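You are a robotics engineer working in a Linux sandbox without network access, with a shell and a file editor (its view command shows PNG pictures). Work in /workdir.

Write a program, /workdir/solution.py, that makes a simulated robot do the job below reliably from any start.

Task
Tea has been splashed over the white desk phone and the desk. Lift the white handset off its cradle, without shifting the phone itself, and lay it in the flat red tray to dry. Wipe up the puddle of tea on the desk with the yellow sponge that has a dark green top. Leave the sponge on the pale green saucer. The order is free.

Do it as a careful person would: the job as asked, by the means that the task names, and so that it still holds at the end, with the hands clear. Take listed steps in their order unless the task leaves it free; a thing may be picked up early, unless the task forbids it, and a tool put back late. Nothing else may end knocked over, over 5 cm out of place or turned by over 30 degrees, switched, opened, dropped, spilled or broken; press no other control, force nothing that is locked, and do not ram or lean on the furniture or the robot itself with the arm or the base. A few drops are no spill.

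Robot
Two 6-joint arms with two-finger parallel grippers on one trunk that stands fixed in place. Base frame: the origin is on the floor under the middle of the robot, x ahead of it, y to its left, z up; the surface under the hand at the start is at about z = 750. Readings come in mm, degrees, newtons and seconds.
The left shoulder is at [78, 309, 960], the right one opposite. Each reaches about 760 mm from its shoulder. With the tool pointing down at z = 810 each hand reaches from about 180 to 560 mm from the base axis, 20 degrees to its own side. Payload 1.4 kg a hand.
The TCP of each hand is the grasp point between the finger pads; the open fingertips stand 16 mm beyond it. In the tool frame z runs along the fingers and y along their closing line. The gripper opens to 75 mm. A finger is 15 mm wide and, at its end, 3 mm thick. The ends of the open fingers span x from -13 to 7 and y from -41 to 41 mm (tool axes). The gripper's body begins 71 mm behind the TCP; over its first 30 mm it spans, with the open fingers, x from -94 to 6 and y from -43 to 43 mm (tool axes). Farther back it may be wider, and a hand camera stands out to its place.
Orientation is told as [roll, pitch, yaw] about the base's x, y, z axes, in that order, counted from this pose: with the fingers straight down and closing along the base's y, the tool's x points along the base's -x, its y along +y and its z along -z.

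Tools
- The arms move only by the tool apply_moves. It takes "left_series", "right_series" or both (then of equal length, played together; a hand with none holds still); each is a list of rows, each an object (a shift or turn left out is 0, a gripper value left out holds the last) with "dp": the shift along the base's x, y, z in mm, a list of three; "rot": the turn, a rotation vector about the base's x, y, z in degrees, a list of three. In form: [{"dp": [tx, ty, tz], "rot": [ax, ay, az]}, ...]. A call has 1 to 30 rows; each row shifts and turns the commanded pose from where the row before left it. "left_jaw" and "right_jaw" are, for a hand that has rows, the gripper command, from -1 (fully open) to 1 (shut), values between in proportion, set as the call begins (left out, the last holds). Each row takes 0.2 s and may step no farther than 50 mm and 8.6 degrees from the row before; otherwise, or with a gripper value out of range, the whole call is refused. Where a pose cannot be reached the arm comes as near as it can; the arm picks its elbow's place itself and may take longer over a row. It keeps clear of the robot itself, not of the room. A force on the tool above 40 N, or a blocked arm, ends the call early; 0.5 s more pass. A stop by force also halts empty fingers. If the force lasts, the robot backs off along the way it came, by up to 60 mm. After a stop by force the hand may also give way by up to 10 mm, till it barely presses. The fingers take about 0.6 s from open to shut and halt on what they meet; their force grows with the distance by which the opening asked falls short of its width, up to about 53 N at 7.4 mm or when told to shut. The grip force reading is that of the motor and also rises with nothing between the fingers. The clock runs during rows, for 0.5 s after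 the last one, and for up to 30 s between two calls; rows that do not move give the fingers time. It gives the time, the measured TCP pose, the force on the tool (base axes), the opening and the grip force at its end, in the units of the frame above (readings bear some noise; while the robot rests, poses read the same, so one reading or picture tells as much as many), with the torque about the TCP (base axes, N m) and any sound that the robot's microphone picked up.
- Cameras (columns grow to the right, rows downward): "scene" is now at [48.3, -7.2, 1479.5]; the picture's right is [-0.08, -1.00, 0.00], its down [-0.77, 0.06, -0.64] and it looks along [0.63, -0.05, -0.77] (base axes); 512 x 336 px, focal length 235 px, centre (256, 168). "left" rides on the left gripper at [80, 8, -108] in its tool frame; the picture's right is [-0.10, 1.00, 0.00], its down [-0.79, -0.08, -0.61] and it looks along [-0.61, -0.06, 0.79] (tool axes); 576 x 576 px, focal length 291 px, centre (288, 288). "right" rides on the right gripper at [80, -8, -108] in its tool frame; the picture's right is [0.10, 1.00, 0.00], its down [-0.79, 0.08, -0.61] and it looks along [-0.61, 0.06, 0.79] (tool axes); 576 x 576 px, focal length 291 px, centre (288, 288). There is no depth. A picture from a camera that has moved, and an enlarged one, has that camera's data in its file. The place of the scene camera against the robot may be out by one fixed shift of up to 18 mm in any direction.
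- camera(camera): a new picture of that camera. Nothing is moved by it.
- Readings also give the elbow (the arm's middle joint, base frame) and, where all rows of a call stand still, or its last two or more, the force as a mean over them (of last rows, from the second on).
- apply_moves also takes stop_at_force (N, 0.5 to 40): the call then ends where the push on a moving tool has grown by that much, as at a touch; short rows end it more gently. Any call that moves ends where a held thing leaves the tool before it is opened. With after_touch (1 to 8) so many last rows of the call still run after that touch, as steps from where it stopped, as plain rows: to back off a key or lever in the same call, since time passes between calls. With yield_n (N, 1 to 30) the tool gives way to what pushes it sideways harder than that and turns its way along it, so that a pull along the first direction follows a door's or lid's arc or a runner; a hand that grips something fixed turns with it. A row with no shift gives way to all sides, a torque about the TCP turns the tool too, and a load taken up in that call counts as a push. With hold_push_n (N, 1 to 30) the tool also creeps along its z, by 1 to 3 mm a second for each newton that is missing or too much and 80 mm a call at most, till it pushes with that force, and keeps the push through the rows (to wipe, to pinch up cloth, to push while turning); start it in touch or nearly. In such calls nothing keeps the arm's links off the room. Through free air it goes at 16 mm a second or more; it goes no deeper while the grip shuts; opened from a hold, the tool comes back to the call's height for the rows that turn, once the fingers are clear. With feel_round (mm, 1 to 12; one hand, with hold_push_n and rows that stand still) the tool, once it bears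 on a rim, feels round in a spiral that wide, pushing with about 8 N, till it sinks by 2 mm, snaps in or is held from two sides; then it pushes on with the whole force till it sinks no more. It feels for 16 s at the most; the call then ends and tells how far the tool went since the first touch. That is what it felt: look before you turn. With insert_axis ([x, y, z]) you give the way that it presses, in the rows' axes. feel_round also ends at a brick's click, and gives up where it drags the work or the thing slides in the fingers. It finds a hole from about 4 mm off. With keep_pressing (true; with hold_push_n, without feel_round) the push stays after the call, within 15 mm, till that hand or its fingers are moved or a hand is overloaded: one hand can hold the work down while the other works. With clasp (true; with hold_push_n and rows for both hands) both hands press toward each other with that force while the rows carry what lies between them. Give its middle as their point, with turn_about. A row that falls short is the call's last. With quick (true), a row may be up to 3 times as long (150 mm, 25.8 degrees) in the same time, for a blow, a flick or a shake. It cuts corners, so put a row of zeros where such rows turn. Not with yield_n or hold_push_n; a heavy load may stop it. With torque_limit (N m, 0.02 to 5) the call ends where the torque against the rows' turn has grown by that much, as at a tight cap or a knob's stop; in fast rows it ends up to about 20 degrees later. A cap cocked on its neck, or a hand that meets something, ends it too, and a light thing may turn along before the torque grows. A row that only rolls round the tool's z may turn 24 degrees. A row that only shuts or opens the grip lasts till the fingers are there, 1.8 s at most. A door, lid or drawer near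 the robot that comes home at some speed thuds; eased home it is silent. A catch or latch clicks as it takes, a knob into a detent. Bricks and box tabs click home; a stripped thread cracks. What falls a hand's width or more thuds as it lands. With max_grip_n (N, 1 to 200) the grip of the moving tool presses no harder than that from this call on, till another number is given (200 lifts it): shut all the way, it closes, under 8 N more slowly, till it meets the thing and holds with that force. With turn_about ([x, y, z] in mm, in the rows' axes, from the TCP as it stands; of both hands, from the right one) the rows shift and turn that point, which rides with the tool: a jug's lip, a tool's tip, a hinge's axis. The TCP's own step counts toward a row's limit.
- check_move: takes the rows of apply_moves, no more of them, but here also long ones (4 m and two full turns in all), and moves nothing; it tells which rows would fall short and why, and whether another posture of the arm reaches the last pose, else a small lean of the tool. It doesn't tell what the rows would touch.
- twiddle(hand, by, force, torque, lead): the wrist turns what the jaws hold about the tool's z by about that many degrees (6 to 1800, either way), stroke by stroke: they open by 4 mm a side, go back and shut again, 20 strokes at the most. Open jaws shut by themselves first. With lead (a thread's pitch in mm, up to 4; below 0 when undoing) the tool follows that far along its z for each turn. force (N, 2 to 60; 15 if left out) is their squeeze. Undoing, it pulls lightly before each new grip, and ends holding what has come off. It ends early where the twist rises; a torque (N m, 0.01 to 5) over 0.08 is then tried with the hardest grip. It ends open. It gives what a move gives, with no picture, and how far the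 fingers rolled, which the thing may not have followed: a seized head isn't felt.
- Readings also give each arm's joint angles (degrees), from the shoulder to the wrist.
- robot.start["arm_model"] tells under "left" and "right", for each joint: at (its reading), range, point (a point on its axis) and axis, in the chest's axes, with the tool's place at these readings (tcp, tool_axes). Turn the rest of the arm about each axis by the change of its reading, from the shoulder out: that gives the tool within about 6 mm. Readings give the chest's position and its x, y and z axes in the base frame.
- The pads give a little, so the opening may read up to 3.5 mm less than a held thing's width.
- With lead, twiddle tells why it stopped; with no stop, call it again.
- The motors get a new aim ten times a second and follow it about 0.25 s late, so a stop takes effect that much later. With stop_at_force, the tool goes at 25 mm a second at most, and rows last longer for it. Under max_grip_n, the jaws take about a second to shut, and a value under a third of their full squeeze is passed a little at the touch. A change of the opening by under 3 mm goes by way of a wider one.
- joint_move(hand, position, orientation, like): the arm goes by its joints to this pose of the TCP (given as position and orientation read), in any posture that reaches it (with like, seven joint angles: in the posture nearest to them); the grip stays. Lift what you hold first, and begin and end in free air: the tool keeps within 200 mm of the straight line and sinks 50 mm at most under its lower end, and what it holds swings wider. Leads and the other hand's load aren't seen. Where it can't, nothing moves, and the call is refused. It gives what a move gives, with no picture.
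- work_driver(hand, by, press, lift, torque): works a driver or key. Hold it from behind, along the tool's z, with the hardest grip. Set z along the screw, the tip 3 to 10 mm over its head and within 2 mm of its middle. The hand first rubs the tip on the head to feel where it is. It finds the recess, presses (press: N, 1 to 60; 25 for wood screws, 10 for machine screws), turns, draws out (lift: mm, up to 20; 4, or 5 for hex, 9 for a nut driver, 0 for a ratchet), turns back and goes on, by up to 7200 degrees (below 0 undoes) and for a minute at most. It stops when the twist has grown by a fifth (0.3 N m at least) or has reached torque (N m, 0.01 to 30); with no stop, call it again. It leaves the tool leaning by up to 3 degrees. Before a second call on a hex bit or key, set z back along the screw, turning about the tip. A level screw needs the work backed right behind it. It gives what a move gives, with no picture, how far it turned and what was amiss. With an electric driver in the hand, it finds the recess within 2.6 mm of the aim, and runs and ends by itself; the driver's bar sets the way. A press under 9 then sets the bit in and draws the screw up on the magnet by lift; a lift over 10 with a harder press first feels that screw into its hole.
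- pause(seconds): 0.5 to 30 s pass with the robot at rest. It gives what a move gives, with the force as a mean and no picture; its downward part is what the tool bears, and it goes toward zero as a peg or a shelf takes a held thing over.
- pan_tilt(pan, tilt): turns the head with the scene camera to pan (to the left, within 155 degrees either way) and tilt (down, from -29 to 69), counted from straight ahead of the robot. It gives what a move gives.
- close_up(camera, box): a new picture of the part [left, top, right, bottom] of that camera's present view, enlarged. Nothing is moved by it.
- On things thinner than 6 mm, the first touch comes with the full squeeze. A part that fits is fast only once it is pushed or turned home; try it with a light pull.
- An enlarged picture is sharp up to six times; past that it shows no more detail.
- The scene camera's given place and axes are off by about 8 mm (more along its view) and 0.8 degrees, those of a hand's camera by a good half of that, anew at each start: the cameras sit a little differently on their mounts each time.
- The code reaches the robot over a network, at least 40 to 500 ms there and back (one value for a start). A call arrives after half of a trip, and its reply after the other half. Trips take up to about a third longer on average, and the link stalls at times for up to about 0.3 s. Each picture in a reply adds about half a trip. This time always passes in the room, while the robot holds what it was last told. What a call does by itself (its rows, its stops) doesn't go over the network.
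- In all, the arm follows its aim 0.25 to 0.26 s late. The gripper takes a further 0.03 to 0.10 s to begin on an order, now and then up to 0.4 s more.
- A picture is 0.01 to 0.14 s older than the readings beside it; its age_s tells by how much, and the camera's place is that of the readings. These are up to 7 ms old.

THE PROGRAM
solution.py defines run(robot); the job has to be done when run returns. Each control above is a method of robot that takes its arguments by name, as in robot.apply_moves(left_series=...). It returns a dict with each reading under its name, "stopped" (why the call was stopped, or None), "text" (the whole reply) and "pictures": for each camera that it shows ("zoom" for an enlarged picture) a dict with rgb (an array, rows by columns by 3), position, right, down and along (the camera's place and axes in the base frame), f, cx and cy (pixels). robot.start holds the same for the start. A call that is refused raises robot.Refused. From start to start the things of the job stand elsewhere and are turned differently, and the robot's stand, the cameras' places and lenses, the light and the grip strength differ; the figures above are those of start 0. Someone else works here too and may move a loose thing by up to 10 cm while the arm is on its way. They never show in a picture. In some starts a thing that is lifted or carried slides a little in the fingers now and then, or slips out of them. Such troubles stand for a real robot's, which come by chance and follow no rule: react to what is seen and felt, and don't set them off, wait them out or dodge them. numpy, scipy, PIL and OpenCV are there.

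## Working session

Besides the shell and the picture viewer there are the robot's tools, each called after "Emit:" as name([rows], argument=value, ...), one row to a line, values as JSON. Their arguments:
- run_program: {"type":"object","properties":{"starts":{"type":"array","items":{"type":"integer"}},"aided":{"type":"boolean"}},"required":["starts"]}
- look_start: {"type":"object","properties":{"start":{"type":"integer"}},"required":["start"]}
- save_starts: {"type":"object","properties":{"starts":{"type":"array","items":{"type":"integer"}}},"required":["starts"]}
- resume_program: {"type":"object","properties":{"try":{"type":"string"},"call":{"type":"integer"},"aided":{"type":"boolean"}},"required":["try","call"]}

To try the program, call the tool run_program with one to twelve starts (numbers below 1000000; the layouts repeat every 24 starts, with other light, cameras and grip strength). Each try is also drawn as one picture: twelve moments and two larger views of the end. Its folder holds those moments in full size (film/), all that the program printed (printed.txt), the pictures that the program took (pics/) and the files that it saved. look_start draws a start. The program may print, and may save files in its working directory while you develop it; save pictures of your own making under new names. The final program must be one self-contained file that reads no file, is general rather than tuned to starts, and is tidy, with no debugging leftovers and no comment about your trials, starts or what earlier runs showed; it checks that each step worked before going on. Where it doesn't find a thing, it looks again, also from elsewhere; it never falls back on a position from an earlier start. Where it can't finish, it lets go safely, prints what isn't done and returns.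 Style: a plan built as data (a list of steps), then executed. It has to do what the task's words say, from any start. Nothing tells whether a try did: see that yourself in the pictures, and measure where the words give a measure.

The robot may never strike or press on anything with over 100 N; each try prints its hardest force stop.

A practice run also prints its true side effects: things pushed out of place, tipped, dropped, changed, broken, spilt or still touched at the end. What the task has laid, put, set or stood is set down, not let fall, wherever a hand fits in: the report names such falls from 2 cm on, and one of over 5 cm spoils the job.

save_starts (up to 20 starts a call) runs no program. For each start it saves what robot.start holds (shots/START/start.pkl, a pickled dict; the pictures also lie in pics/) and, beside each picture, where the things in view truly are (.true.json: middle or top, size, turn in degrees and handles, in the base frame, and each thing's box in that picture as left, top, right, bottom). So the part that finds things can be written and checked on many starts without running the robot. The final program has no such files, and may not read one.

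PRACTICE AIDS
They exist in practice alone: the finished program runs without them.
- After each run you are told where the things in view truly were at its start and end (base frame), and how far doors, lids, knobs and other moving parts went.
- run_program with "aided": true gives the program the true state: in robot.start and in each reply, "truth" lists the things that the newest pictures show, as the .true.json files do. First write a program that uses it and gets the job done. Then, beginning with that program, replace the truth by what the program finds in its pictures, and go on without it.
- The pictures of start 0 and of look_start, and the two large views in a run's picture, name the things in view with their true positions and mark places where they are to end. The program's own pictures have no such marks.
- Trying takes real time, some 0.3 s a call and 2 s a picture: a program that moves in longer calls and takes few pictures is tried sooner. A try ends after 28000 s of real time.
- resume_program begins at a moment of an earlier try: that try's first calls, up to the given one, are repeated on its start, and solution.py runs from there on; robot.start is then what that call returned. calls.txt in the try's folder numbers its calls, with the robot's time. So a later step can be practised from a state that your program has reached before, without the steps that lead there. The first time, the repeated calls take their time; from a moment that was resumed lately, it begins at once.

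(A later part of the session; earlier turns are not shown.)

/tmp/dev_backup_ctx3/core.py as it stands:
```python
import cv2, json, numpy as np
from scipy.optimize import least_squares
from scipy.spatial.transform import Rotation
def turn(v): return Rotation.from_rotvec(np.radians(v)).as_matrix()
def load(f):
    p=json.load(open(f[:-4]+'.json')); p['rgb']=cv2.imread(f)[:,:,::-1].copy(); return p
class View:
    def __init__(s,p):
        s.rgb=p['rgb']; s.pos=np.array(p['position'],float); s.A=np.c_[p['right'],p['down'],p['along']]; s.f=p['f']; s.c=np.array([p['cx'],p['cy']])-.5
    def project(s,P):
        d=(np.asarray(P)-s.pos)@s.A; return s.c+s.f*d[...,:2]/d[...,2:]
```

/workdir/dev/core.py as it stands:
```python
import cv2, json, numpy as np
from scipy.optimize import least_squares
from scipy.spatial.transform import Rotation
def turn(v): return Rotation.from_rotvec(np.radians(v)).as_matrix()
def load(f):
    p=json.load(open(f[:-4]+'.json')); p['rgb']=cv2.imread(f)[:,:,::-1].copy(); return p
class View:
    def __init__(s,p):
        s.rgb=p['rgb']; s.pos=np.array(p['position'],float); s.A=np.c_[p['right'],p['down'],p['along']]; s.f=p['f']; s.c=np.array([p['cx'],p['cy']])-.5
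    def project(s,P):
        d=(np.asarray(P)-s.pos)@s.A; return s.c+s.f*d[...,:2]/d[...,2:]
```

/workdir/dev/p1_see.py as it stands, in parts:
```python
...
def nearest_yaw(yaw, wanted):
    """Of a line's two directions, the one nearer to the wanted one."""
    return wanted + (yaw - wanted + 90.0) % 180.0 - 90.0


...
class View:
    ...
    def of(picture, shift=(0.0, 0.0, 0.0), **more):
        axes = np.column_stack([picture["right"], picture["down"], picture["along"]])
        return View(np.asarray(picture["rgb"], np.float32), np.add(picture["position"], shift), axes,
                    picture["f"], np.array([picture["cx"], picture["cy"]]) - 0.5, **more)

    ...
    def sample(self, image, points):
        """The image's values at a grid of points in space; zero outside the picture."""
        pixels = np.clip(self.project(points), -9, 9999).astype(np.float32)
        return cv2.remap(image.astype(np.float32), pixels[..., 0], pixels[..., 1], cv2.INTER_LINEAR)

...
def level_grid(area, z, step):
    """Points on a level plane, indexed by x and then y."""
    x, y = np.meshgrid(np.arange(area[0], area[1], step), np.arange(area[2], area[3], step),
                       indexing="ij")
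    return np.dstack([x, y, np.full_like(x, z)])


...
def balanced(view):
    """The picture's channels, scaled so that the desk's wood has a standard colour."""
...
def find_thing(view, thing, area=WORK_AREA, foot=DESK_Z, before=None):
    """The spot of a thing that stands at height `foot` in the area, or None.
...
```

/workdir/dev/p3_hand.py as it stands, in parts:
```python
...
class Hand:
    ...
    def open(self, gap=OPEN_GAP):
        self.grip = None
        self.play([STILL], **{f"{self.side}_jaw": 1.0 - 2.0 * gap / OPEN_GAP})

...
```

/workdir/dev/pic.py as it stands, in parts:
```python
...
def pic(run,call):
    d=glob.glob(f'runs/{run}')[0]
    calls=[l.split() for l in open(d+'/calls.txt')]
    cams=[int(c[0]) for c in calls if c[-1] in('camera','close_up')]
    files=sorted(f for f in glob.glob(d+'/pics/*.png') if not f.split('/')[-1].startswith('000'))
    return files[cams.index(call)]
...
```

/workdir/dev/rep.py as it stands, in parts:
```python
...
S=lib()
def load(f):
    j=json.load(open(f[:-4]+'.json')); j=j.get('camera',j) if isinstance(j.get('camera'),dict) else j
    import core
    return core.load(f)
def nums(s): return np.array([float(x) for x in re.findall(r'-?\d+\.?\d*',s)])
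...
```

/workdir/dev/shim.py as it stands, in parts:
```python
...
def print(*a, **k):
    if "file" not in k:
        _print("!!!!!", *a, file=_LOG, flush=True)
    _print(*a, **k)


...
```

```bash
cd /workdir && cat dev/p3_hand.py
```

```text
# ---------------------------------------------------------------- the hands

OPEN_GAP = 75.0
FINGERS_DOWN = np.diag([-1.0, 1.0, -1.0])
OPEN_FINGERTIPS = np.array([[4.5, -39.3, 16.0], [4.5, 39.3, 16.0]])   # in the tool's axes
HAND_CAMERA = np.array([80.0, 0.0, -108.0])                             # in the tool's axes
TRUNK_FRONT, TRUNK_TOP = 192.0, 876.0       # the hand camera has to stay ahead of it or above it
STILL = {"dp": [0.0, 0.0, 0.0]}
SHOULDERS = {"left": np.array([60.0, 300.0]), "right": np.array([60.0, -300.0])}


class Trouble(Exception):
    """Something did not go as planned; the step may be tried afresh."""


class Loss(Trouble):
    """The fingers are empty; the thing should lie about where the hand is."""

    def __init__(self, hand, thing):
        super().__init__(f"the {hand.side} hand does not hold the {thing.name}")
        self.thing, self.spot = thing, Spot(np.r_[hand.pose.place[:2], DESK_Z], hand.pose.yaw)


@dataclass(frozen=True)
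class Pose:
    """A place of the TCP, the hand's heading, its lean along that and its roll about it."""
    place: np.ndarray
    yaw: float
    lean: float
    roll: float = 0.0

    @staticmethod
    def of(numbers):
        return Pose(np.array(numbers[:3], float), *numbers[3:])

    @property
    def numbers(self):
        return np.r_[self.place, self.yaw, self.lean, self.roll]

    @property
    def axes(self):
        return turn(z=self.yaw) @ turn(x=self.roll) @ turn(y=-self.lean) @ FINGERS_DOWN

    @property
    def clears_trunk(self):
        x, _, z = self.place + self.axes @ HAND_CAMERA
        return x > TRUNK_FRONT or z > TRUNK_TOP

    def shifted(self, shift):
        return replace(self, place=self.place + shift)

    def at_height(self, z):
        return replace(self, place=np.r_[self.place[:2], z])


def rows_through(poses, step):
    """The rows of apply_moves that lead from the first pose through the others."""
    rows = []
    for start, end in zip(poses, poses[1:]):
        change = end.numbers - start.numbers
        count = int(max(np.linalg.norm(change[:3]) / step, np.abs(change[3:]).sum() / 7.0)) + 1
        way = [Pose.of(numbers) for numbers in np.linspace(start.numbers, end.numbers, count + 1)]
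        rows += [{"dp": (b.place - a.place).tolist(), "rot": turn_between(a.axes, b.axes).tolist()}
                 for a, b in zip(way, way[1:])]
    return rows


class Hand:
    """One arm: where it is, where it was last sent, what it sees and how it grips its load."""

    def __init__(self, robot, side):
        self.robot, self.side = robot, side
        self.note(robot.start)
        self.aim = self.pose
        self.trail = np.zeros(6)
        self.grip = None
        self.mount_shifts = []
        self.brightest = np.zeros(1, np.float32)
        self.view_of(robot.start["pictures"][side])

    def note(self, reply):
        turned = Rotation.from_euler("xyz", reply[f"{self.side}_orientation"], degrees=True)
        yaw, roll, pitch = turned.as_euler("ZXY", degrees=True)
        self.pose = Pose(np.array(reply[f"{self.side}_position"], float), yaw, -pitch, roll)
        self.gap = reply[f"{self.side}_finger_gap"]

    def bearing(self, place):
        """The heading in which the arm reaches out to a place."""
        x, y = place[:2] - SHOULDERS[self.side]
        return np.degrees(np.arctan2(y, x))

    def reaches(self, pose):
        row = {"dp": (pose.place - self.aim.place).tolist(), "rot": turn_between(self.aim.axes, pose.axes).tolist()}
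        return "fall short" not in self.robot.check_move(**{f"{self.side}_series": [row]})["text"]

    def play(self, rows, **options):
        """Run rows; gives the reason if they were stopped."""
        for first in range(0, len(rows), 30):
            reply = self.robot.apply_moves(**{f"{self.side}_series": rows[first:first + 30]}, **options)
            self.note(reply)
            if reply["stopped"] or "out of reach" in reply["text"]:
                self.aim = self.pose
                return reply["stopped"] or "out of reach"
        return None

    def check_load(self):
        grip = self.grip
        if grip and not grip.gaps[0] < self.gap < grip.gaps[1]:
            self.grip = None
            raise Loss(self, grip.thing)

    def move(self, *poses, step=None, slack=30.0):
        """Send the hand through the poses. It has to arrive, and still hold its load."""
        rows = rows_through([self.aim, *poses], step or (20.0 if self.grip else 35.0))
        self.aim = poses[-1]
        stopped = self.play(rows)
        if stopped and self.grip:
            self.play([STILL] * 4)
        self.check_load()
        if stopped:
            raise Trouble(f"the {self.side} hand was stopped: {stopped}")
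        if np.linalg.norm(self.pose.place - self.aim.place) > slack:
            raise Trouble(f"the {self.side} hand fell short of its aim")

    def sink_to(self, pose):
        """Go on down to a pose; gives the height by which the hand stays above it.

        The soft joints trail alike in every descent, so that is allowed for."""
        self.move(Pose.of(pose.numbers + self.trail), step=7.0)
        return self.pose.place[2] - pose.place[2]

    def hover_at(self, pose):
        """Come down onto a pose in free air, and learn how the joints trail there."""
        self.move(Pose.of(pose.numbers + self.trail).shifted(22.0 * UP))
        self.sink_to(pose)
        self.trail = self.aim.numbers - self.pose.numbers

    def lift(self, height):
        """Rise until the hand reads that much higher."""
        goal = self.pose.place[2] + height
        for _ in range(3):
            if self.pose.place[2] < goal - 3.0:
                self.move(self.aim.shifted((goal - self.pose.place[2] + 5.0) * UP), step=8.0)

    def open(self, gap=OPEN_GAP):
        self.grip = None
        self.play([STILL], **{f"{self.side}_jaw": 1.0 - 2.0 * gap / OPEN_GAP})

    def let_go(self):
        """Whatever has happened: lower a load until it is borne, open and rise, without giving up."""
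        for _ in range(12 if self.grip else 0):
            self.aim = self.aim.shifted(-10.0 * UP)
            if self.play([{"dp": [0.0, 0.0, -5.0]}] * 2) or self.pose.place[2] - self.aim.place[2] > 14.0:
                break
        self.open()
        if self.pose.place[2] < DESK_Z + 130.0:
            self.aim = self.aim.shifted(60.0 * UP)
            self.play([{"dp": [0.0, 0.0, 10.0]}] * 6)

    def shut(self, grip):
        self.play([STILL] * 3, max_grip_n=grip.force, **{f"{self.side}_jaw": 1.0})
        self.grip = grip
        self.check_load()

    def view_of(self, picture):
        """The hand camera's view. Open fingertips in it tell how the camera truly sits."""
        place, axes = self.pose.place, self.pose.axes
        if self.gap > OPEN_GAP - 0.7 and len(self.mount_shifts) < 5:
            view = View.of(picture)
            self.brightest = np.maximum(self.brightest, view.rgb)
            shift = camera_shift(replace(view, rgb=self.brightest), place + OPEN_FINGERTIPS @ axes.T)
            if shift is not None:
                self.mount_shifts.append(shift @ axes)
        shift = np.median(self.mount_shifts[-3:], axis=0) if self.mount_shifts else np.zeros(3)
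        return View.of(picture, axes @ shift, pivot=place, screens=self.screens())

    def screens(self):
        """The corners of the fingers and of the load."""
        finger = np.array([[x, y, z] for z, back, thick in ((18.0, -15.0, 5.0), (-58.0, -40.0, 40.0))
                           for x in (back, 9.0) for y in (self.gap / 2 - 2.0, self.gap / 2 + thick)])
        solids = [finger, finger * [1.0, -1.0, 1.0]] + ([self.grip.load_corners] if self.grip else [])
        return tuple(self.pose.place + solid @ self.pose.axes.T for solid in solids)

    def look(self):
        return self.view_of(self.robot.camera(camera=self.side)["pictures"][self.side])
```

```bash
cd /workdir && cat dev/p4_job.py
```

```text
# ---------------------------------------------------------------- picking and placing

@dataclass(frozen=True)
class Grip:
    """How a thing is taken: the TCP in the axes of its spot, the hand's lean, the squeeze,
    the finger gaps that mean it is held, and the height from which the hand goes down."""
    thing: Thing
    at: tuple
    lean: float
    force: float
    gaps: tuple
    hover: float
    roll: float = 0.0

    def pose(self, spot, height=0.0):
        height += 28.0 * abs(np.sin(np.radians(self.roll)))
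        return Pose(spot.to_base(self.at) + height * UP, spot.yaw, self.lean, self.roll)

    @property
    def load_corners(self):
        """The corners of a box round the held thing, in the tool's axes."""
        level = Pose(np.array(self.at), 0.0, self.lean)
        return (screen_of(self.thing, Spot(np.zeros(3), 0.0)) - level.place) @ level.axes


SPONGE_GRIP = Grip(SPONGE, (-3.0, 0.0, 26.0), 28.0, 11.0, (18.0, 62.0), 32.0)
HANDSET_GRIP = Grip(HANDSET, (-4.0, 0.0, 30.0), 25.0, 30.0, (26.0, 50.0), 38.0)
# In the cradle the handset is placed by the phone's spot, and gripped high, above the side rails.
CRADLE_GRIP = Grip(HANDSET, tuple(KEYPAD_HEIGHT * UP + turn(y=-FACE_SLOPE) @ (CRADLE + [-4.0, 0.0, 19.0])),
                   28.0, 30.0, (26.0, 42.0), 38.0)
LEVELLED_GRIP = replace(CRADLE_GRIP, at=(-4.0, 0.0, 35.0), lean=CRADLE_GRIP.lean - FACE_SLOPE)
CARRY_HEIGHT = 30.0
LANE_WIDTH = 30.0
# How high each holder bears its load, and from where the load leaves it in view (in its axes).
BEDS = {SAUCER: SAUCER_TOP - DESK_Z, TRAY: TRAY_BED - DESK_Z}
LOOKOUTS = {SAUCER: (8.0, 58.0, CARRY_HEIGHT), TRAY: (-52.0, 0.0, CARRY_HEIGHT)}


def facing(hand, thing, spot):
    """The spot, read in the direction that suits the hand. Near the trunk, the saucer is met side-on."""
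    if thing is SAUCER:
        return Spot(spot.place, np.interp(spot.place[0], (260.0, 370.0), (-80.0, 0.0)))
    inward = 10.0 if hand.side == "right" else -10.0
    return Spot(spot.place, nearest_yaw(spot.yaw, hand.bearing(spot.place) + inward))


def reaching_grip(hand, grip, spot):
    """The grip as it has to be at the spot, or None: upright near the trunk if the hand is still
    empty, and far from the shoulder rolled toward that as little as will do."""
    if not hand.grip and not grip.pose(spot).shifted([-10.0, 0.0, -8.0]).clears_trunk:
        grip = replace(grip, lean=0.0, at=(0.0, 0.0, grip.at[2]))
    bearing = hand.bearing(spot.place)
    for roll in np.sign(bearing - spot.yaw) * np.arange(abs(grip.roll), 29.0, 4.0):
        rolled = replace(grip, roll=roll)
        if hand.reaches(rolled.pose(spot, 50.0).shifted(20.0 * heading(bearing))):
            return rolled
    return None


def screen_of(thing, spot):
    """The corners of a box that is sure to contain the thing."""
    top = max(solid[:, 2].max() for solid in thing.solids)
    return spot.to_base(rounded_box(thing.size[0] + 10.0, thing.size[1] + 10.0, 10.0, -3.0, top + 4.0))


def clearance(spot, size, footprints):
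    """The least distance from a footprint to the others, each a spot and a size."""
    points = spot.to_base(np.dstack(np.meshgrid(*[np.linspace(-side / 2, side / 2, 13) for side in size], 0.0)))
    return min((box_distance(other.to_local(points), extent).min() for other, extent in footprints), default=np.inf)


def finder(hand, thing):
    """A function that finds the thing in the hand's view near where it was, facing the same way."""
    def find(view, last):
        spot = find_thing(view, thing, area_round(last.place, 200.0))
        if spot and thing is SAUCER:
            return facing(hand, thing, spot)
        return spot and Spot(spot.place, nearest_yaw(spot.yaw, last.yaw))
    return find


def line_up(hand, grip, spot, offset, find, tolerance):
    """Hover at an offset from a spot (in its axes), measuring it anew until the hand is within the
    tolerance (along, across, up, yaw). Gives the grip that reaches it and the spot as last measured."""
    def wanted():
        return grip.pose(Spot(spot.to_base(offset), spot.yaw))

    for _ in range(6):
        grip = reaching_grip(hand, grip, spot)
        if grip is None:
            raise Trouble(f"the {hand.side} hand does not reach what it was sent to")
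        hand.hover_at(wanted())
        spot = find(hand.look(), spot)
        if spot is None:
            raise Trouble(f"the {hand.side} hand does not see what it was sent to")
        miss = np.abs(np.r_[(wanted().place - hand.pose.place) @ turn(z=spot.yaw), spot.yaw - hand.pose.yaw])
        if np.all(miss < tolerance):
            break
    if np.any(miss > 2.5 * np.array(tolerance)):
        raise Trouble(f"the {hand.side} hand does not come to rest in line")
    return grip, spot


def pick(hand, grip, spot, find):
    """Line up from afar and from near, go down round the thing, take hold and lift it."""
    back = np.clip(spot.place[0] - 270.0, 0.0, 40.0)
    afar = 90.0 * UP - back * heading(hand.bearing(spot.place) - spot.yaw)
    _, spot = line_up(hand, grip, spot, afar, find, (25.0, 25.0, 20.0, 10.0))
    grip, spot = line_up(hand, grip, spot, grip.hover * UP, find, (5.0, 1.8, 6.0, 2.5))
    if hand.sink_to(grip.pose(spot)) > 9.0:
        raise Trouble(f"the fingers met something above the {grip.thing.name}")
    hand.shut(replace(grip, roll=0.0))
    hand.lift(CARRY_HEIGHT - 4.0)
    return spot


def set_down(hand, pose):
    """Lower the load to about this pose until it is borne, let go of it and rise clear."""
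    for depth in (4.0, 9.0, 14.0, 19.0):
        if hand.sink_to(pose.shifted(-depth * UP)) > 1.5:
            break
    hand.open(min(hand.gap + 35.0, OPEN_GAP))
    hand.lift(40.0)
    hand.open()


def place(hand, holder, spot):
    """Measure a holder from beside it, carry the load over it and set that down.

    If a last look from above shows the holder somewhere else, it is measured anew."""
    find = finder(hand, holder)
    seen = facing(hand, holder, spot)
    for _ in range(2):
        grip, spot = line_up(hand, hand.grip, seen, LOOKOUTS[holder], find, (22.0, 22.0, 15.0, 12.0))
        hand.hover_at(grip.pose(spot, CARRY_HEIGHT - 4.0))
        seen = find(hand.look(), spot)
        if seen is None or np.linalg.norm((seen.place - spot.place)[:2]) < 35.0:
            break
    set_down(hand, grip.pose(spot, BEDS[holder]))
    return spot


# ---------------------------------------------------------------- what the robot knows

PARKED = {"left": Pose(np.array([230.0, 420.0, 1010.0]), 20.0, 0.0),
          "right": Pose(np.array([230.0, -420.0, 1010.0]), -20.0, 0.0)}
HEAD_POSES = ((-6.0, 58.0), (-22.0, 52.0), (12.0, 52.0))
SHARED_AREA = (340.0, 421.0, -160.0, 161.0)     # both arms work here with ease


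class Job:
    """The robot and what it has last seen of the desk."""

    def __init__(self, robot):
        self.robot = robot
        self.left, self.right = Hand(robot, "left"), Hand(robot, "right")
        self.head_pose, self.head_shift = None, np.zeros(3)
        self.first_view = self.phone = self.puddle = None
        self.tea = np.empty((0, 3))
        self.spots = {}
        self.cradle_rise = 0.0

    def park(self, hand):
        parked = PARKED[hand.side]
        if np.linalg.norm(hand.pose.place - parked.place) > 30.0:
            bearing = hand.bearing(hand.pose.place)
            hand.move(Pose(np.r_[SHOULDERS[hand.side], 1000.0] + 230.0 * heading(bearing), bearing, 8.0), parked)

    def overview(self, area, head_pose=HEAD_POSES[0]):
        """An enlarged picture of a part of the desk, with the empty hands out of the way."""
        for hand in (self.left, self.right):
            if not hand.grip:
                self.park(hand)
        if head_pose != self.head_pose:
            self.robot.pan_tilt(pan=head_pose[0], tilt=head_pose[1])
            self.head_pose = head_pose
        view = View.of(self.robot.camera(camera="scene")["pictures"]["scene"], self.head_shift)
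        corners = view.project([[x, y, z] for x in area[:2] for y in area[2:] for z in (DESK_Z, DESK_Z + 50.0)])
        box = np.clip(np.r_[corners.min(axis=0), corners.max(axis=0)], 0, view.rgb.shape[1::-1] * 2)
        zoom = self.robot.close_up(camera="scene", box=[int(edge) for edge in box])["pictures"]["zoom"]
        return View.of(zoom, self.head_shift)

    def take_stock(self, *wanted):
        """Find the things on the desk afresh; look in other directions for wanted ones that are missing.

        A thing that does not show keeps its last known spot, where a hand will look for it."""
        found = {}
        for head_pose in HEAD_POSES:
            view = self.overview(WORK_AREA, head_pose)
            self.phone = find_phone(view, self.phone) or self.phone
            for thing in (SPONGE, SAUCER, TRAY, HANDSET):
                spot = found.get(thing) or find_thing(view, thing, before=self.first_view if thing is HANDSET else None)
                if spot:
                    found[thing] = self.spots[thing] = spot
            if all(thing in found for thing in wanted):
                return

    def spot_of(self, thing):
        if thing not in self.spots:
            raise Trouble(f"the {thing.name} is not to be seen")
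        return self.spots[thing]

    def footprints(self, but):
        """The footprints of the phone and of the other things on the desk."""
        return [(Spot(self.phone.to_base(PHONE_MIDDLE), self.phone.yaw), PHONE_SIZE)] + [
            (spot, thing.size) for thing, spot in self.spots.items() if thing is not but]

    def put_aside(self, hand):
        """Lay the hand's load on a free, dry patch of the desk that both hands reach."""
        grip, footprints = hand.grip, self.footprints(but=hand.grip.thing)
        if len(self.tea):
            footprints.append((Spot(self.tea.mean(axis=0), 0.0), np.ptp(self.tea, axis=0)[:2]))
        places = level_grid(SHARED_AREA, DESK_Z, 10.0).reshape(-1, 3)
        middle = places.mean(axis=0)
        spot = max((Spot(place, 0.0) for place in sorted(places, key=lambda p: np.linalg.norm(p - middle))),
                   key=lambda spot: min(clearance(spot, grip.thing.size, footprints), 35.0))
        hand.move(grip.pose(spot, CARRY_HEIGHT))
        hand.hover_at(grip.pose(spot, 15.0))
        set_down(hand, grip.pose(spot))
        self.spots[grip.thing] = spot

    def note_trouble(self, trouble):
        print(f"Trouble: {trouble}")
        if isinstance(trouble, Loss):
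            self.spots[trouble.thing] = trouble.spot

    def recover(self):
        """After trouble: lay down what is held, open the hands and raise them."""
        for hand in (self.left, self.right):
            try:
                if hand.grip:
                    hand.lift(10.0)
                    self.put_aside(hand)
            except Trouble as trouble:
                self.note_trouble(trouble)
            hand.let_go()


# ---------------------------------------------------------------- the steps

def survey(job):
    """Find the phone and the puddle, and bring the head's view into line with the right arm."""
    for head_pose in HEAD_POSES:
        view = job.overview(WORK_AREA, head_pose)
        job.phone = find_phone(view)
        puddle = job.phone and find_puddle(view, job.phone)
        if puddle is not None:
            break
    else:
        raise Trouble("the phone with its puddle is not to be seen")
    hand, middle = job.right, puddle.mean(axis=0)
    yaw = hand.bearing(middle)
    for height, lean in ((65.0, 22.0), (90.0, 26.0), (60.0, 30.0)):
        hand.move(Pose(middle + height * UP - 15.0 * heading(yaw), yaw, lean))
        shift = puddle_shift(hand.look(), puddle)
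        if shift is not None:
            job.head_shift = shift
            break
    job.first_view = replace(view, place=view.place + job.head_shift)
    job.puddle = job.tea = puddle + job.head_shift


def is_surveyed(job):
    return job.puddle is not None


def take(job, hand, grip):
    """Pick a thing up from where the head has seen it.

    An upright hand does not reach far, so what had to be taken that way is laid out and taken anew."""
    thing = grip.thing
    pick(hand, grip, facing(hand, thing, job.spot_of(thing)), finder(hand, thing))
    if hand.grip.lean != grip.lean:
        job.put_aside(hand)
        pick(hand, grip, job.spots[thing], finder(hand, thing))


def take_sponge(job):
    hand = job.right
    if not hand.grip:
        job.take_stock(SPONGE, SAUCER)
        take(job, hand, SPONGE_GRIP)


def strokes_over(tea, yaw, footprints):
    """The sponge's first and last spot for each of the strokes, side by side, that cover the tea.

    Every stroke pulls toward the arm, and begins where the sponge is clear of other things."""
    frame = Spot(np.r_[tea.mean(axis=0)[:2], DESK_Z], yaw)
    along, across, _ = frame.to_local(tea).T
    lanes = int(np.ptp(across) / LANE_WIDTH) + 1
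    strokes = []
    for side in (across.min() + across.max()) / 2 + LANE_WIDTH * (np.arange(lanes) - (lanes - 1) / 2):
        reached = along[np.abs(across - side) < LANE_WIDTH]
        if len(reached):
            spots = [Spot(frame.to_base([ahead, side, 0.0]), yaw)
                     for ahead in np.arange(reached.max() - 5.0, reached.min() - 40.0, -2.0)]
            spots = [spot for spot in spots if clearance(spot, SPONGE.size, footprints) > 20.0
                     and SPONGE_GRIP.pose(spot).clears_trunk]
            strokes += [(spots[0], spots[-1])] if spots else []
    return strokes


def wipe(job):
    take_sponge(job)
    hand = job.right
    for first, last in strokes_over(job.tea, hand.bearing(job.tea.mean(axis=0)), job.footprints(but=SPONGE)):
        hand.hover_at(SPONGE_GRIP.pose(first, 18.0))
        hand.sink_to(SPONGE_GRIP.pose(first, -3.0))
        hand.move(hand.aim.shifted(last.place - first.place), step=10.0, slack=60.0)
        hand.move(replace(hand.aim, place=hand.pose.place + CARRY_HEIGHT * UP))


def is_dry(job):
    hand, middle = job.right, job.puddle.mean(axis=0)
    if hand.grip:
        hand.move(SPONGE_GRIP.pose(Spot(middle + [-20.0, -230.0, 0.0], 20.0), CARRY_HEIGHT + 5.0))
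    job.tea = tea_left(job.overview(area_round(middle, 160.0)), job.puddle)
    return len(job.tea) == 0


def rest_sponge(job):
    take_sponge(job)
    job.spots[SPONGE] = job.spots[SAUCER] = place(job.right, SAUCER, job.spot_of(SAUCER))


def is_sponge_on_saucer(job):
    if job.right.grip:
        return False
    area = area_round(job.spot_of(SAUCER).place, 150.0)
    view = job.overview(area)
    sponge = find_thing(view, SPONGE, area, SAUCER_TOP)
    return sponge is not None and saucer_offset(view, sponge) < 14.0


def lift_from_cradle(job):
    """Lift the handset, then draw it back off the phone, keeping away from the keys."""
    def find(view, last):
        phone = find_phone(view, last)
        return phone and Spot(phone.place + job.cradle_rise * UP, phone.yaw)

    hand = job.left
    try:
        phone = pick(hand, CRADLE_GRIP, job.phone, find)
    except Trouble:
        if CRADLE_GRIP.gaps[1] < hand.gap < OPEN_GAP - 5.0:     # the fingers have met the rails
            job.cradle_rise += 5.0
        raise
    hand.move(replace(hand.aim, lean=LEVELLED_GRIP.lean).shifted(-195.0 * heading(phone.yaw) - 15.0 * UP))
    hand.grip = LEVELLED_GRIP
    hand.move(hand.aim.at_height(DESK_Z + CARRY_HEIGHT + LEVELLED_GRIP.at[2]))


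def is_handset_on_phone(job):
    spot = job.spots.get(HANDSET)
    return spot is None or box_distance(job.phone.to_local(spot.place) - PHONE_MIDDLE, PHONE_SIZE) < 10.0


def hand_over(job):
    """The left hand lays the handset where the right hand can take it."""
    hand = job.left
    hand.move(Pose(np.array([300.0, CRADLE_GRIP.pose(job.phone).place[1], 960.0]), job.phone.yaw, 10.0))
    if is_handset_on_phone(job):
        lift_from_cradle(job)
    else:
        take(job, hand, HANDSET_GRIP)
    job.put_aside(hand)


def is_handset_in_reach(job):
    job.take_stock(TRAY)
    return not is_handset_on_phone(job) and bool(
        reaching_grip(job.right, HANDSET_GRIP, facing(job.right, HANDSET, job.spots[HANDSET])))


def lay_handset(job):
    if not is_handset_in_reach(job):
        hand_over(job)
        job.take_stock(TRAY, HANDSET)
    hand = job.right
    tray = job.spot_of(TRAY)
    take(job, hand, HANDSET_GRIP)
    job.spots[HANDSET] = job.spots[TRAY] = place(hand, TRAY, tray)


def is_handset_in_tray(job):
    area = area_round(job.spot_of(TRAY).place, 180.0)
    view = job.overview(area)
    handset = find_thing(view, HANDSET, area, TRAY_BED, before=job.first_view)
    tray = handset and find_thing(replace(view, screens=(screen_of(HANDSET, handset),)), TRAY, area)
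    if not tray:
        return False
    corners = handset.to_base(rounded_box(*HANDSET.size, HANDSET.radius, 0.0, 0.0))
    return box_distance(tray.to_local(corners), TRAY.size).max() < -7.0


# ---------------------------------------------------------------- the plan

@dataclass(frozen=True)
class Step:
    goal: str
    act: Callable
    is_done: Callable
    tries: int
    vital: bool = False     # without it, the later steps cannot be tried


PLAN = [
    Step("find the phone and the puddle", survey, is_surveyed, 2, vital=True),
    Step("wipe up the tea", wipe, is_dry, 4),
    Step("leave the sponge on the saucer", rest_sponge, is_sponge_on_saucer, 3),
    Step("lift the handset off its cradle", hand_over, is_handset_in_reach, 3),
    Step("lay the handset in the tray", lay_handset, is_handset_in_tray, 3),
]


def carry_out(job, step):
    """Act until the step's check holds; tells whether it came to that."""
    for tries_left in range(step.tries, -1, -1):
        try:
            if step.is_done(job):
                return True
            if tries_left:
                step.act(job)
        except (Trouble, job.robot.Refused) as trouble:
            job.note_trouble(trouble)
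            job.recover()
    return False


def undone_steps(job):
    """Carry out the plan; gives the steps that are not done."""
    undone = []
    for number, step in enumerate(PLAN):
        if not carry_out(job, step):
            if step.vital:
                return PLAN[number:]
            undone.append(step)
    return undone


def run(robot):
    job = Job(robot)
    undone_steps(job)
    undone = undone_steps(job)      # the second pass checks that all still holds, and mends what does not
    if undone:
        job.recover()
    for step in undone:
        print("Not done:", step.goal)
```

```bash
cd /workdir && cat dev/shim.py dev/rep.py dev/t10.py dev/t8.py dev/lg.sh dev/bad.sh dev/pic.py dev/ed.py dev/mk.sh; ls runs
```

```text
# ---- development shim
import pickle as _pickle, time as _time
np.set_printoptions(precision=1, suppress=True, linewidth=200)
_LOG = open("log.txt", "w")
_TRUTH = {}
_N = [0]


def say(*a):
    print(*a, file=_LOG, flush=True)


def _tr(r):
    out = []
    for t in r.get("truth") or []:
        n = t["name"]
        if n in ("sponge", "saucer", "void card tray", "cordless phone handset", "desk phone five key") or "spill" in n or "tea" in n:
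            _TRUTH[n] = t
            out.append(f"{n.split()[-1]}={t.get('centre')}" + (f" y{t['yaw']} t{t.get('tilt')}" if "yaw" in t and n != "saucer" else "") + (f" top{t['top_z']}" if "top_z" in t else ""))
    return " ".join(out)


class _Spy:
    def __init__(self, robot):
        self._r = robot
        self.start = robot.start
        self.Refused = robot.Refused
        self.n = 0
        _tr(robot.start)

    def __getattr__(self, name):
        f = getattr(self._r, name)

        def call(**kw):
            self.n += 1
            _N[0] = self.n
            try:
                r = f(**kw)
            except Exception as e:
                say(self.n, name, "REFUSED", e)
                raise
            short = {k: (f"{len(v)}r {np.sum([x.get('dp', [0, 0, 0]) for x in v], axis=0)}" if k.endswith("series") else v) for k, v in kw.items()}
            line = f"{self.n} {name} " + " ".join(f"{k}={v}" for k, v in short.items())
            for h in ("left", "right"):
                if h + "_series" in kw and h + "_position" in r:
                    e = Rotation.from_euler("xyz", r[h + "_orientation"], degrees=True).as_euler("ZXY", degrees=True)
                    line += f" -> t{r['time']} {np.array(r[h + '_position'])} {np.array([e[0], -e[2], e[1]])} F{r[h + '_contact_force']} gap{r[h + '_finger_gap']} f{r[h + '_finger_force']}"
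            if r.get("stopped"):
                line += " STOP " + str(r["stopped"])
            extra = [l for l in r.get("text", "").splitlines() if not l.startswith(("time", "left_", "right_", "chest", "head", "right joints", "left joints")) and l.strip()]
            if name in ("apply_moves", "check_move") and extra:
                line += " TEXT " + " | ".join(extra)[:400]
            if name in ("camera", "close_up"):
                line += " " + _tr(r)
            say(line)
            return r
        return call


def _traced(name):
    f = globals()[name]

    def g(*a, **k):
        r = f(*a, **k)
        if name in ("find_thing", "find_phone", "find_puddle", "tea_left", "puddle_shift", "saucer_offset"):
            def flat(x):
                if isinstance(x, View):
                    return ("View", cv2.imencode(".png", x.rgb.astype(np.uint8))[1].tobytes(), x.place, x.axes, x.focal, x.centre, x.pivot, x.screens)
                if isinstance(x, Spot):
                    return ("Spot", x.place, x.yaw)
                return ("Thing", x.name) if isinstance(x, Thing) else x
            with open("finds.pkl", "ab") as out:
                _pickle.dump(dict(fn=name, n=_N[0], a=[flat(x) for x in a], k={q: flat(x) for q, x in k.items()}, r=flat(r), truth=dict(_TRUTH)), out)
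        tag = " ".join(x.name for x in a if isinstance(x, Thing))
        say("     ", name, tag, (r.place, round(r.yaw, 1)) if isinstance(r, Spot) else (f"{len(r)} pts {r.mean(0)}" if isinstance(r, np.ndarray) and r.ndim == 2 and len(r) else r))
        return r
    globals()[name] = g


for _n in ("find_thing", "find_phone", "find_puddle", "puddle_shift", "saucer_offset", "tea_left", "has_moved"):
    if _n in globals():
        _traced(_n)
_run = run
_co = carry_out


def carry_out(job, step):
    say("=====", step.goal)
    r = _co(job, step)
    say("===== result", r)
    return r


_print = print


def print(*a, **k):
    if "file" not in k:
        _print("!!!!!", *a, file=_LOG, flush=True)
    _print(*a, **k)


def run(robot):
    _run(_Spy(robot))
"""Rebuild the hand-camera finder calls of past runs from their logs."""
import sys,re,glob,json,numpy as np,cv2
sys.path.insert(0,'dev')
from pic import pic
def lib():
    g={'__name__':'sol'}
    import types
    m=types.ModuleType('sol'); sys.modules['sol']=m
    exec(compile(''.join(open(f'dev/{p}.py').read() for p in('p1_see','p2_desk','p3_hand','p4_job')),'sol','exec'),m.__dict__)
    return m
S=lib()
def load(f):
    j=json.load(open(f[:-4]+'.json')); j=j.get('camera',j) if isinstance(j.get('camera'),dict) else j
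    import core
    return core.load(f)
def nums(s): return np.array([float(x) for x in re.findall(r'-?\d+\.?\d*',s)])
def cases(run):
    out=[];pose={};gap={};cur=None
    for l in open(f'runs/{run}/log.txt'):
        m=re.match(r'(\d+) apply_moves (left|right)_series.*-> t[\d.]+ (\[.*?\]) (\[.*?\]) F.* gap([\d.]+)',l)
        if m: pose[m[2]]=S.Pose(nums(m[3]),*nums(m[4])); gap[m[2]]=float(m[5])
        m=re.match(r'(\d+) camera camera=(left|right)',l)
        if m:
            tr={k:(nums(v),float(y) if y else None) for k,v,y in re.findall(r'(\w+)=(\[.*?\])(?: y(-?[\d.]+))?',l)}
            cur=dict(run=run,call=int(m[1]),side=m[2],pose=pose[m[2]],gap=gap[m[2]],truth=tr)
        m=re.match(r' +(find_thing|has_moved|find_phone) +(\w*) *(.*)',l)
        if m and cur:
            cur.update(fn=m[1],thing=m[2],result=m[3]); out.append(cur); cur=None
        if re.match(r'\d+ (close_up|apply)',l): cur=None
    return out
def view(c):
    f=pic(c['run'],c['call']); j=json.load(open(f[:-4]+'.json'))
    import core
    return S.View.of(core.load(f),pivot=c['pose'].place)
from rep import *
import core
f=pic('013_start5',248); v=S.View.of(core.load(f)); b=S.View.of(core.load(pic('013_start5',5)))
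def ov(v):
    m=S.colour_masks(v); im=v.rgb.copy(); im[m['white']]=im[m['white']]*.4+[0,150,0]; im[m['hidden']]=im[m['hidden']]*.5+[0,0,100]
    return np.clip(im,0,255).astype(np.uint8)[:,:,::-1]
print(v.rgb.shape, S.find_thing(v,S.HANDSET,before=b), S.find_thing(v,S.HANDSET,S.area_round([300,0],150)))
im=np.vstack([ov(v),ov(b)]); cv2.imwrite('dev/a.png',cv2.resize(im,None,fx=800/im.shape[1],fy=800/im.shape[1],interpolation=cv2.INTER_AREA))
from rep import *
import types
np.set_printoptions(precision=1,suppress=True)
ims=[]
for run in sorted(glob.glob('runs/01[123]*')):
  run=run[5:]; n={}
  for c in cases(run):
    if c['thing'] not in('saucer','tray'): continue
    n[c['thing']]=n.get(c['thing'],0)+1
    if n[c['thing']]>3: continue
    thing=S.SAUCER if c['thing']=='saucer' else S.TRAY
    grip=S.SPONGE_GRIP if thing is S.SAUCER else S.HANDSET_GRIP
    v=S.replace(view(c),screens=S.Hand.screens(types.SimpleNamespace(gap=c['gap'],grip=grip,pose=c['pose'])))
    tr=c['truth'][c['thing']][0]
    r=S.find_thing(v,thing,S.area_round(tr,200))
    print(run,c['call'],c['thing'],'hand-truth',(c['pose'].place-tr)[:2],'->',r and ((r.place-[*tr[:2],750]),round(r.yaw,1)))
    if (run,c['call']) in (('013_start2',68),('013_start2',322),('013_start7',120),('013_start8',147),('012_start3',129),('012_start1',163)):
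        m=S.colour_masks(v); mask,hidden=m[thing.colour],m['hidden']
        im=v.rgb.copy(); im[mask]=im[mask]*.3+[0,180,0]; im[hidden]=im[hidden]*.5+[0,0,100]
        im=np.clip(im,0,255).astype(np.uint8)[:,:,::-1].copy()
        ims.append(cv2.resize(im[:400],None,fx=.6,fy=.6))
#!/bin/bash
# usage: lg.sh run [from to]; compact log
grep -v "camera=scene *handset\|camera=scene *sponge" runs/$1*/log.txt | sed -e 's/apply_moves //; s/_series//; s/camera camera=/cam /; s/  */ /g; s/\[ /[/g; s/np.float64//g; s/array//g; s/\.0\b//g; s/ key=[^]]*]//; s/ -> t[0-9.]*//; s/\. / /g; s/\.\]/]/g' | if [ -z "$T" ]; then sed -E 's/ (handset|saucer|tray|sponge)=\[.*//; s/ F\[[^]]*\]//'; else cat; fi | sed -n "${2:-1},${3:-9999}p" | cut -c1-${W:-200}
#!/bin/bash
# usage: bad.sh rundir nth ncontext ; lines before the nth trouble
T=$T W=${W:-170} bash dev/lg.sh $1 | grep -v "check_move" | awk -v n=$2 -v c=${3:-8} '{a[NR]=$0} /!!!!!/{k++; if(k==n){for(i=NR-c;i<=NR;i++)print a[i]; exit}}'
import sys,glob,re
# usage: pic.py run call... -> picture files of those calls
def pic(run,call):
    d=glob.glob(f'runs/{run}')[0]
    calls=[l.split() for l in open(d+'/calls.txt')]
    cams=[int(c[0]) for c in calls if c[-1] in('camera','close_up')]
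    files=sorted(f for f in glob.glob(d+'/pics/*.png') if not f.split('/')[-1].startswith('000'))
    return files[cams.index(call)]
if __name__=='__main__':
    print(*[pic(a.split(':')[0],int(a.split(':')[1])) for a in sys.argv[1:]])
def sub(s,a,b):
    assert s.count(a)==1,(s.count(a),a); return s.replace(a,b)
def cut(s,a,b,new):
    i=s.index(a); j=s.index(b,i) if b else len(s); return s[:i]+new+s[j:]
class F:
    def __init__(s,p): s.p='/workdir/dev/'+p+'.py'; s.s=open(s.p).read()
    def sub(s,a,b): s.s=sub(s.s,a,b); s.w()
    def cut(s,a,b,n): s.s=cut(s.s,a,b,n); s.w()
    def w(s): open(s.p,'w').write(s.s)
#!/bin/bash
# usage: mk.sh parts... ; builds solution.py with the shim
cd /workdir; cat dev/p1_see.py dev/p2_desk.py dev/p3_hand.py "$@" dev/shim.py > solution.py; python3 -c "import ast;ast.parse(open('solution.py').read())"
003_start0
004_start0
005_start0
006_start1
006_start12
006_start15
006_start16
006_start2
006_start3
006_start5
006_start7
007_start0
008_start0
009_start0
010_start0
011_start0
012_start1
012_start2
012_start3
012_start4
013_start2
013_start3
013_start5
013_start6
013_start7
013_start8
014_start5
015_start12
015_start16
015_start2
015_start5
015_start9
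```

```bash
cd /workdir && cat > dev/t11.py <<'EOF'
from rep import *
import core
f=pic('013_start5',248); v=S.View.of(core.load(f)); b=S.View.of(core.load(pic('013_start5',5)))
g=S.level_grid((170,420,-150,200),772,1.0)
out=[]
for w in (v,b):
    r,gg,bb=S.balanced(w)
    im=np.dstack([w.sample(w.rgb[...,k],g) for k in (2,1,0)])[::-1,::-1]
    bl=w.sample(bb,g)[::-1,::-1]
    ra=w.sample(bb/r,g)[::-1,::-1]
    out.append(np.hstack([im,np.dstack([np.clip(bl*255/360,0,255)]*3),np.dstack([np.clip((ra-.5)*255/.6,0,255)]*3)]))
cv2.imwrite('dev/a.png',np.vstack(out).astype(np.uint8))
EOF
python3 dev/t11.py
```

```text
(no output)
```

View /workdir/dev/a.png

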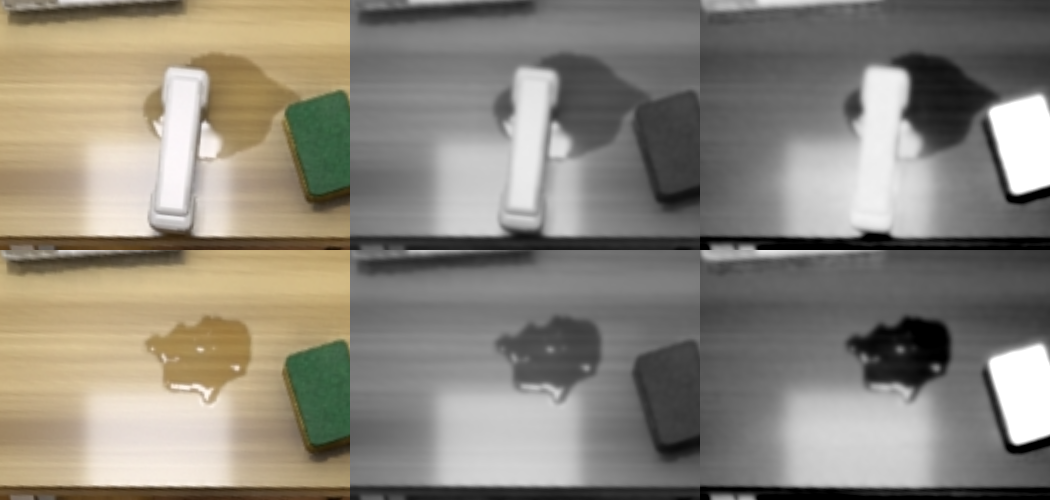

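```bash
cd /workdir && grep -n "=====\|!!!!!" runs/013_start5/log.txt | head -40; grep -n "find_puddle\|tea_left\|puddle_shift" runs/013_start5/log.txt runs/014_start5/log.txt runs/015_start5/log.txt| cut -c1-200 | head -30; sed -n 1,8p runs/013_start5/calls.txt; grep -n "^ *248 " runs/013_start5/calls.txt
```

```text
1:===== find the phone and the puddle
12:===== result True
13:===== wipe up the tea
33:!!!!! Trouble in trying to wipe up the tea: the right hand was stopped: out of reach
59:!!!!! Trouble in trying to wipe up the tea: the right hand was stopped: out of reach
82:!!!!! Trouble in trying to wipe up the tea: the right hand was stopped: out of reach
108:!!!!! Trouble in trying to wipe up the tea: the right hand was stopped: out of reach
131:!!!!! Trouble in trying to wipe up the tea: the right hand was stopped: out of reach
139:===== result False
140:!!!!! Not done: wipe up the tea
141:===== leave the sponge on the saucer
164:!!!!! Trouble in trying to leave the sponge on the saucer: the right hand was stopped: out of reach
196:!!!!! Trouble in trying to leave the sponge on the saucer: the right hand was stopped: out of reach
220:!!!!! Trouble in trying to leave the sponge on the saucer: the right hand was stopped: out of reach
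247:!!!!! Trouble in trying to leave the sponge on the saucer: the right hand was stopped: out of reach
256:===== result False
257:!!!!! Not done: leave the sponge on the saucer
258:===== lift the handset off its cradle
320:===== result True
321:===== lay the handset in the tray
369:!!!!! Trouble in trying to lay the handset in the tray: the right hand was stopped: out of reach
417:!!!!! Trouble in trying to lay the handset in the tray: the left hand does not hold the handset (gap 0.0 mm)
470:!!!!! Trouble in trying to lay the handset in the tray: the left hand does not hold the handset (gap 0.0 mm)
518:!!!!! Trouble in trying to lay the handset in the tray: the left hand does not hold the handset (gap 0.0 mm)
526:===== result False
527:!!!!! Not done: lay the handset in the tray
runs/013_start5/log.txt:8:      find_puddle  1315 pts [327.4  -3.6 750. ]
runs/013_start5/log.txt:11:      puddle_shift  [ 16. -10.   0.]
runs/013_start5/log.txt:17:      tea_left  1451 pts [340.7 -15.2 750. ]
runs/013_start5/log.txt:40:      tea_left  1451 pts [340.7 -15.2 750. ]
runs/013_start5/log.txt:66:      tea_left  1452 pts [340.7 -15.2 750. ]
runs/013_start5/log.txt:89:      tea_left  1449 pts [340.7 -15.3 750. ]
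runs/013_start5/log.txt:115:      tea_left  1449 pts [340.7 -15.3 750. ]
runs/013_start5/log.txt:138:      tea_left  1451 pts [340.7 -15.3 750. ]
runs/015_start5/log.txt:8:      find_puddle  1329 pts [327.   -3.4 750. ]
runs/015_start5/log.txt:11:      puddle_shift  [ 12. -12.   0.]
runs/015_start5/log.txt:17:      tea_left  1453 pts [336.9 -17.  750. ]
runs/015_start5/log.txt:88:      tea_left  []
runs/015_start5/log.txt:236:      tea_left  []
1 2.3 s apply_moves
2 4.8 s apply_moves
3 6.1 s pan_tilt
4 6.3 s camera
5 6.5 s close_up
6 14.3 s apply_moves
7 14.5 s camera
8 19.0 s apply_moves
248:248 306.9 s close_up
```

```bash
cd /workdir && cat > dev/t12.py <<'EOF'
from rep import *
import core
np.set_printoptions(precision=1,suppress=True)
bad=0;n=0
for run in sorted(glob.glob('runs/01[2-9]*')+glob.glob('runs/0[2-9]*')):
    run=run[5:]; first=None; seen=set()
    for l in open(f'runs/{run}/log.txt'):
        m=re.match(r'(\d+) close_up',l)
        if not m: continue
        tr={k:(nums(v),float(y) if y else None) for k,v,y in re.findall(r'(\w+)=(\[.*?\])(?: y(-?[\d.]+))?',l)}
        v=S.View.of(core.load(pic(run,int(m[1]))))
        if first is None: first=v; continue
        if 'handset' not in tr: continue
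        t,y=tr['handset']
        key=tuple(np.round(t/5))+tuple(np.round(tr.get('sponge',[[0]])[0] /np.array(20.)))+(v.rgb.shape,)
        if key in seen: continue
        seen.add(key)
        r=S.find_thing(v,S.HANDSET,before=first)
        on=t[2]>790
        e=None if r is None else (r.place-t)[:2]
        ok=(r is None) if on else (r is not None and np.linalg.norm(e)<40 and abs(S.nearest_yaw(r.yaw,y)-y)<6)
        n+=1
        if not ok or len(sys.argv)>1: bad+=not ok; print(run,m[1],t,y,'->',e,r and round(S.nearest_yaw(r.yaw,y)-y,1),'OK' if ok else 'BAD')
print(bad,'of',n)
EOF
time python3 dev/t12.py
```

```text
012_start1 99 [387. -44. 768.] -84.0 -> [-7.  14.8] 89.5 BAD
012_start1 136 [ 544. -169.  771.] -40.0 -> [-10.   10.6] 88.2 BAD
012_start1 180 [382. -48. 768.] -88.0 -> [-8.2 13.3] -89.7 BAD
012_start1 232 [381. -44. 768.] -88.0 -> [-8.3 13.9] 89.7 BAD
012_start2 198 [384. -33. 768.] -85.0 -> [12.5 -1.2] -89.1 BAD
012_start2 235 [607. -79. 772.] 0.0 -> [19.9 -4.7] 88.9 BAD
012_start3 95 [382.  35. 768.] -85.0 -> [-0.4 24.2] -89.4 BAD
012_start3 145 [382.   2. 768.] -84.0 -> [-2.4 21.5] -89.6 BAD
012_start4 91 [376.  -8. 768.] -87.0 -> [ -9.  -11.3] -89.3 BAD
012_start4 135 [ 597. -124.  772.] -1.0 -> [-10.6 -11.5] 88.8 BAD
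013_start2 286 [361. 155. 768.] -84.0 -> [15.   6.5] 89.6 BAD
013_start2 338 [359. 135. 782.] -82.0 -> None None BAD
013_start2 383 [382.  53. 768.] -86.0 -> [13.9  2.3] 88.9 BAD
013_start2 423 [380.  49. 768.] -86.0 -> [14.1  3.3] 88.9 BAD
013_start3 104 [383.  31. 768.] -85.0 -> [-0.7 23.7] -89.7 BAD
013_start3 140 [ 604. -127.  772.] 1.0 -> [ 4.5 20.1] 89.2 BAD
013_start5 205 [314. 100. 768.] -90.0 -> [-10.7   4.9] 88.7 BAD
013_start5 246 [286.  17. 768.] -96.0 -> None None BAD
013_start6 287 [392. -50. 768.] -86.0 -> [6.7 2.2] -88.9 BAD
013_start7 91 [379.  -5. 768.] -81.0 -> [-2.4  7.9] -89.7 BAD
013_start7 137 [367.  -5. 768.] -83.0 -> [-3.3  8.1] 89.8 BAD
013_start7 181 [369.  -5. 768.] -84.0 -> [-3.8  8.3] 89.2 BAD
013_start8 118 [381. -56. 768.] -85.0 -> [  4.4 -10. ] 90.0 BAD
013_start8 225 [381. -51. 768.] -85.0 -> [  3.3 -10.5] 89.8 BAD
015_start12 105 [362.  15. 768.] -92.0 -> [7.4 2.6] -89.5 BAD
015_start12 142 [555. -79. 772.] 0.0 -> [10.2  1.5] 89.3 BAD
015_start16 105 [385.  14. 768.] -90.0 -> [-2.9 12. ] -89.6 BAD
015_start16 150 [605. -78. 772.] -1.0 -> [-3.6 12.4] 89.7 BAD
015_start2 102 [376.   3. 768.] -88.0 -> [13.8  0.9] -89.8 BAD
015_start2 145 [604. -83. 772.] -2.0 -> [20.  -5.4] -88.7 BAD
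015_start5 133 [366. -59. 768.] -95.0 -> [-10.6   2.6] -88.9 BAD
015_start5 170 [ 551. -178.  772.] 1.0 -> [-17.6   3. ] 89.1 BAD
015_start9 60 [569. 225. 811.] -87.0 -> [-405.9 -415.8] -1.8 BAD
015_start9 100 [389.  14. 768.] -92.0 -> [ 9.3 -1. ] 90.0 BAD
015_start9 140 [ 602. -146.  776.] -2.0 -> [13.2 -4.2] -88.0 BAD
015_start9 212 [ 603. -131.  772.] 1.0 -> [ 8.2 -3. ] -89.9 BAD
36 of 78
real	0m41.980s
user	0m40.735s
sys	0m1.184s
```

```bash
cd /workdir && sed -i "s/t,y=tr\['handset'\]/t,y=tr['handset']; y+=90/" dev/t12.py && python3 dev/t12.py; T=1 W=230 bash dev/lg.sh 015_start9 | awk '/^5[0-9] |^6[0-4] /{p=1} /^66 /{p=0} p' | grep -v check_move | head -40
```

```text
013_start2 338 [359. 135. 782.] 8.0 -> None None BAD
013_start5 246 [286.  17. 768.] -6.0 -> None None BAD
015_start9 60 [569. 225. 811.] 3.0 -> [-405.9 -415.8] 88.2 BAD
3 of 78
50 cam right handset=[569, 225, 811] y-87 t13 sponge=[354, -328, 788] top808 saucer=[308, -361, 756] tray=[600, -120, 756] y-90 t0
 find_thing saucer (([309.3, -361.9, 748.1]), (-3.5))
51 right=3r [-42.5 -32.9 21.5] [308.8 -359.2 818.2] [-44.7 28.4 0 ] F[5.7, 0.5, -2.3] gap34.3 f8
52 right=4r [0 0 -22] [307.9 -360.1 799.2] [-44.6 28.3 -0.1] F[-0.7, 1.1, 1.4] gap34.3 f7.9
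53 cam right handset=[569, 225, 811] y-87 t13 sponge=[313, -362, 787] top806 saucer=[308, -361, 756] tray=[600, -120, 756] y-90 t0
 find_thing saucer (([306.7, -361.2, 748.6]), (-3.1))
54 right=3r [-0.8 0.2 -17.1] [310.9 -361 785.5] [-44.1 28.9 0.4] F[-1.2, 2.5, 8.8] gap34.3 f9.2
55 right=1r [0 0 0] right_jaw=-0.8479999999999999 [310 -361.2 782.6] [-44.2 28.5 0.1] F[-0.4, 1, 2.6] gap69.5 f0
56 right=6r [0 0 45] [303.2 -361.3 820.6] [-44.3 27.3 -0.6] F[-0.4, 0.4, -3] gap69.5 f0.3
57 right=1r [0 0 0] right_jaw=-1 [303.5 -360.5 821.1] [-44.2 27.3 -0.5] F[-0.2, -0.5, -3.2] gap74.9 f0
58 right=11r [-78.6 -59.1 183.7] [226.8 -417.8 1007.2] [-19.8 0.1 0.2] F[-2.7, 3.3, -4.6] gap74.9 f0.1
60 close_up camera=scene box=[294, 155, 409, 246] handset=[569, 225, 811] y-87 t13 sponge=[311, -365, 778] top794 saucer=[308, -361, 756]
 find_thing sponge (([310.9, -370.2, 762 ]), (142.5))
 saucer_offset 6.150949839522248
===== result True
===== lift the handset off its cradle
62 close_up camera=scene box=[111, 104, 428, 263] handset=[569, 225, 811] y-87 t13 sponge=[311, -365, 778] top794 saucer=[308, -361, 756]
 find_phone (([545.6, 123.8, 750 ]), (4))
 find_thing sponge (([315.9, -375.8, 750 ]), (141))
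 find_thing saucer None
 find_thing tray (([602.6, -124.3, 750 ]), (90.1))
 find_thing handset None
63 left=7r [70 -202.7 -50 ] [296.4 219.1 960.3] [4 9.7 -0.2] F[2.2, 2, 0.7] gap75.1 f0.1
65 left=7r [225.3 13.6 -18.6] [521.3 227.1 944 ] [4 28 -0.3] F[-10.5, 3, -2.9] gap75.1 f0
```

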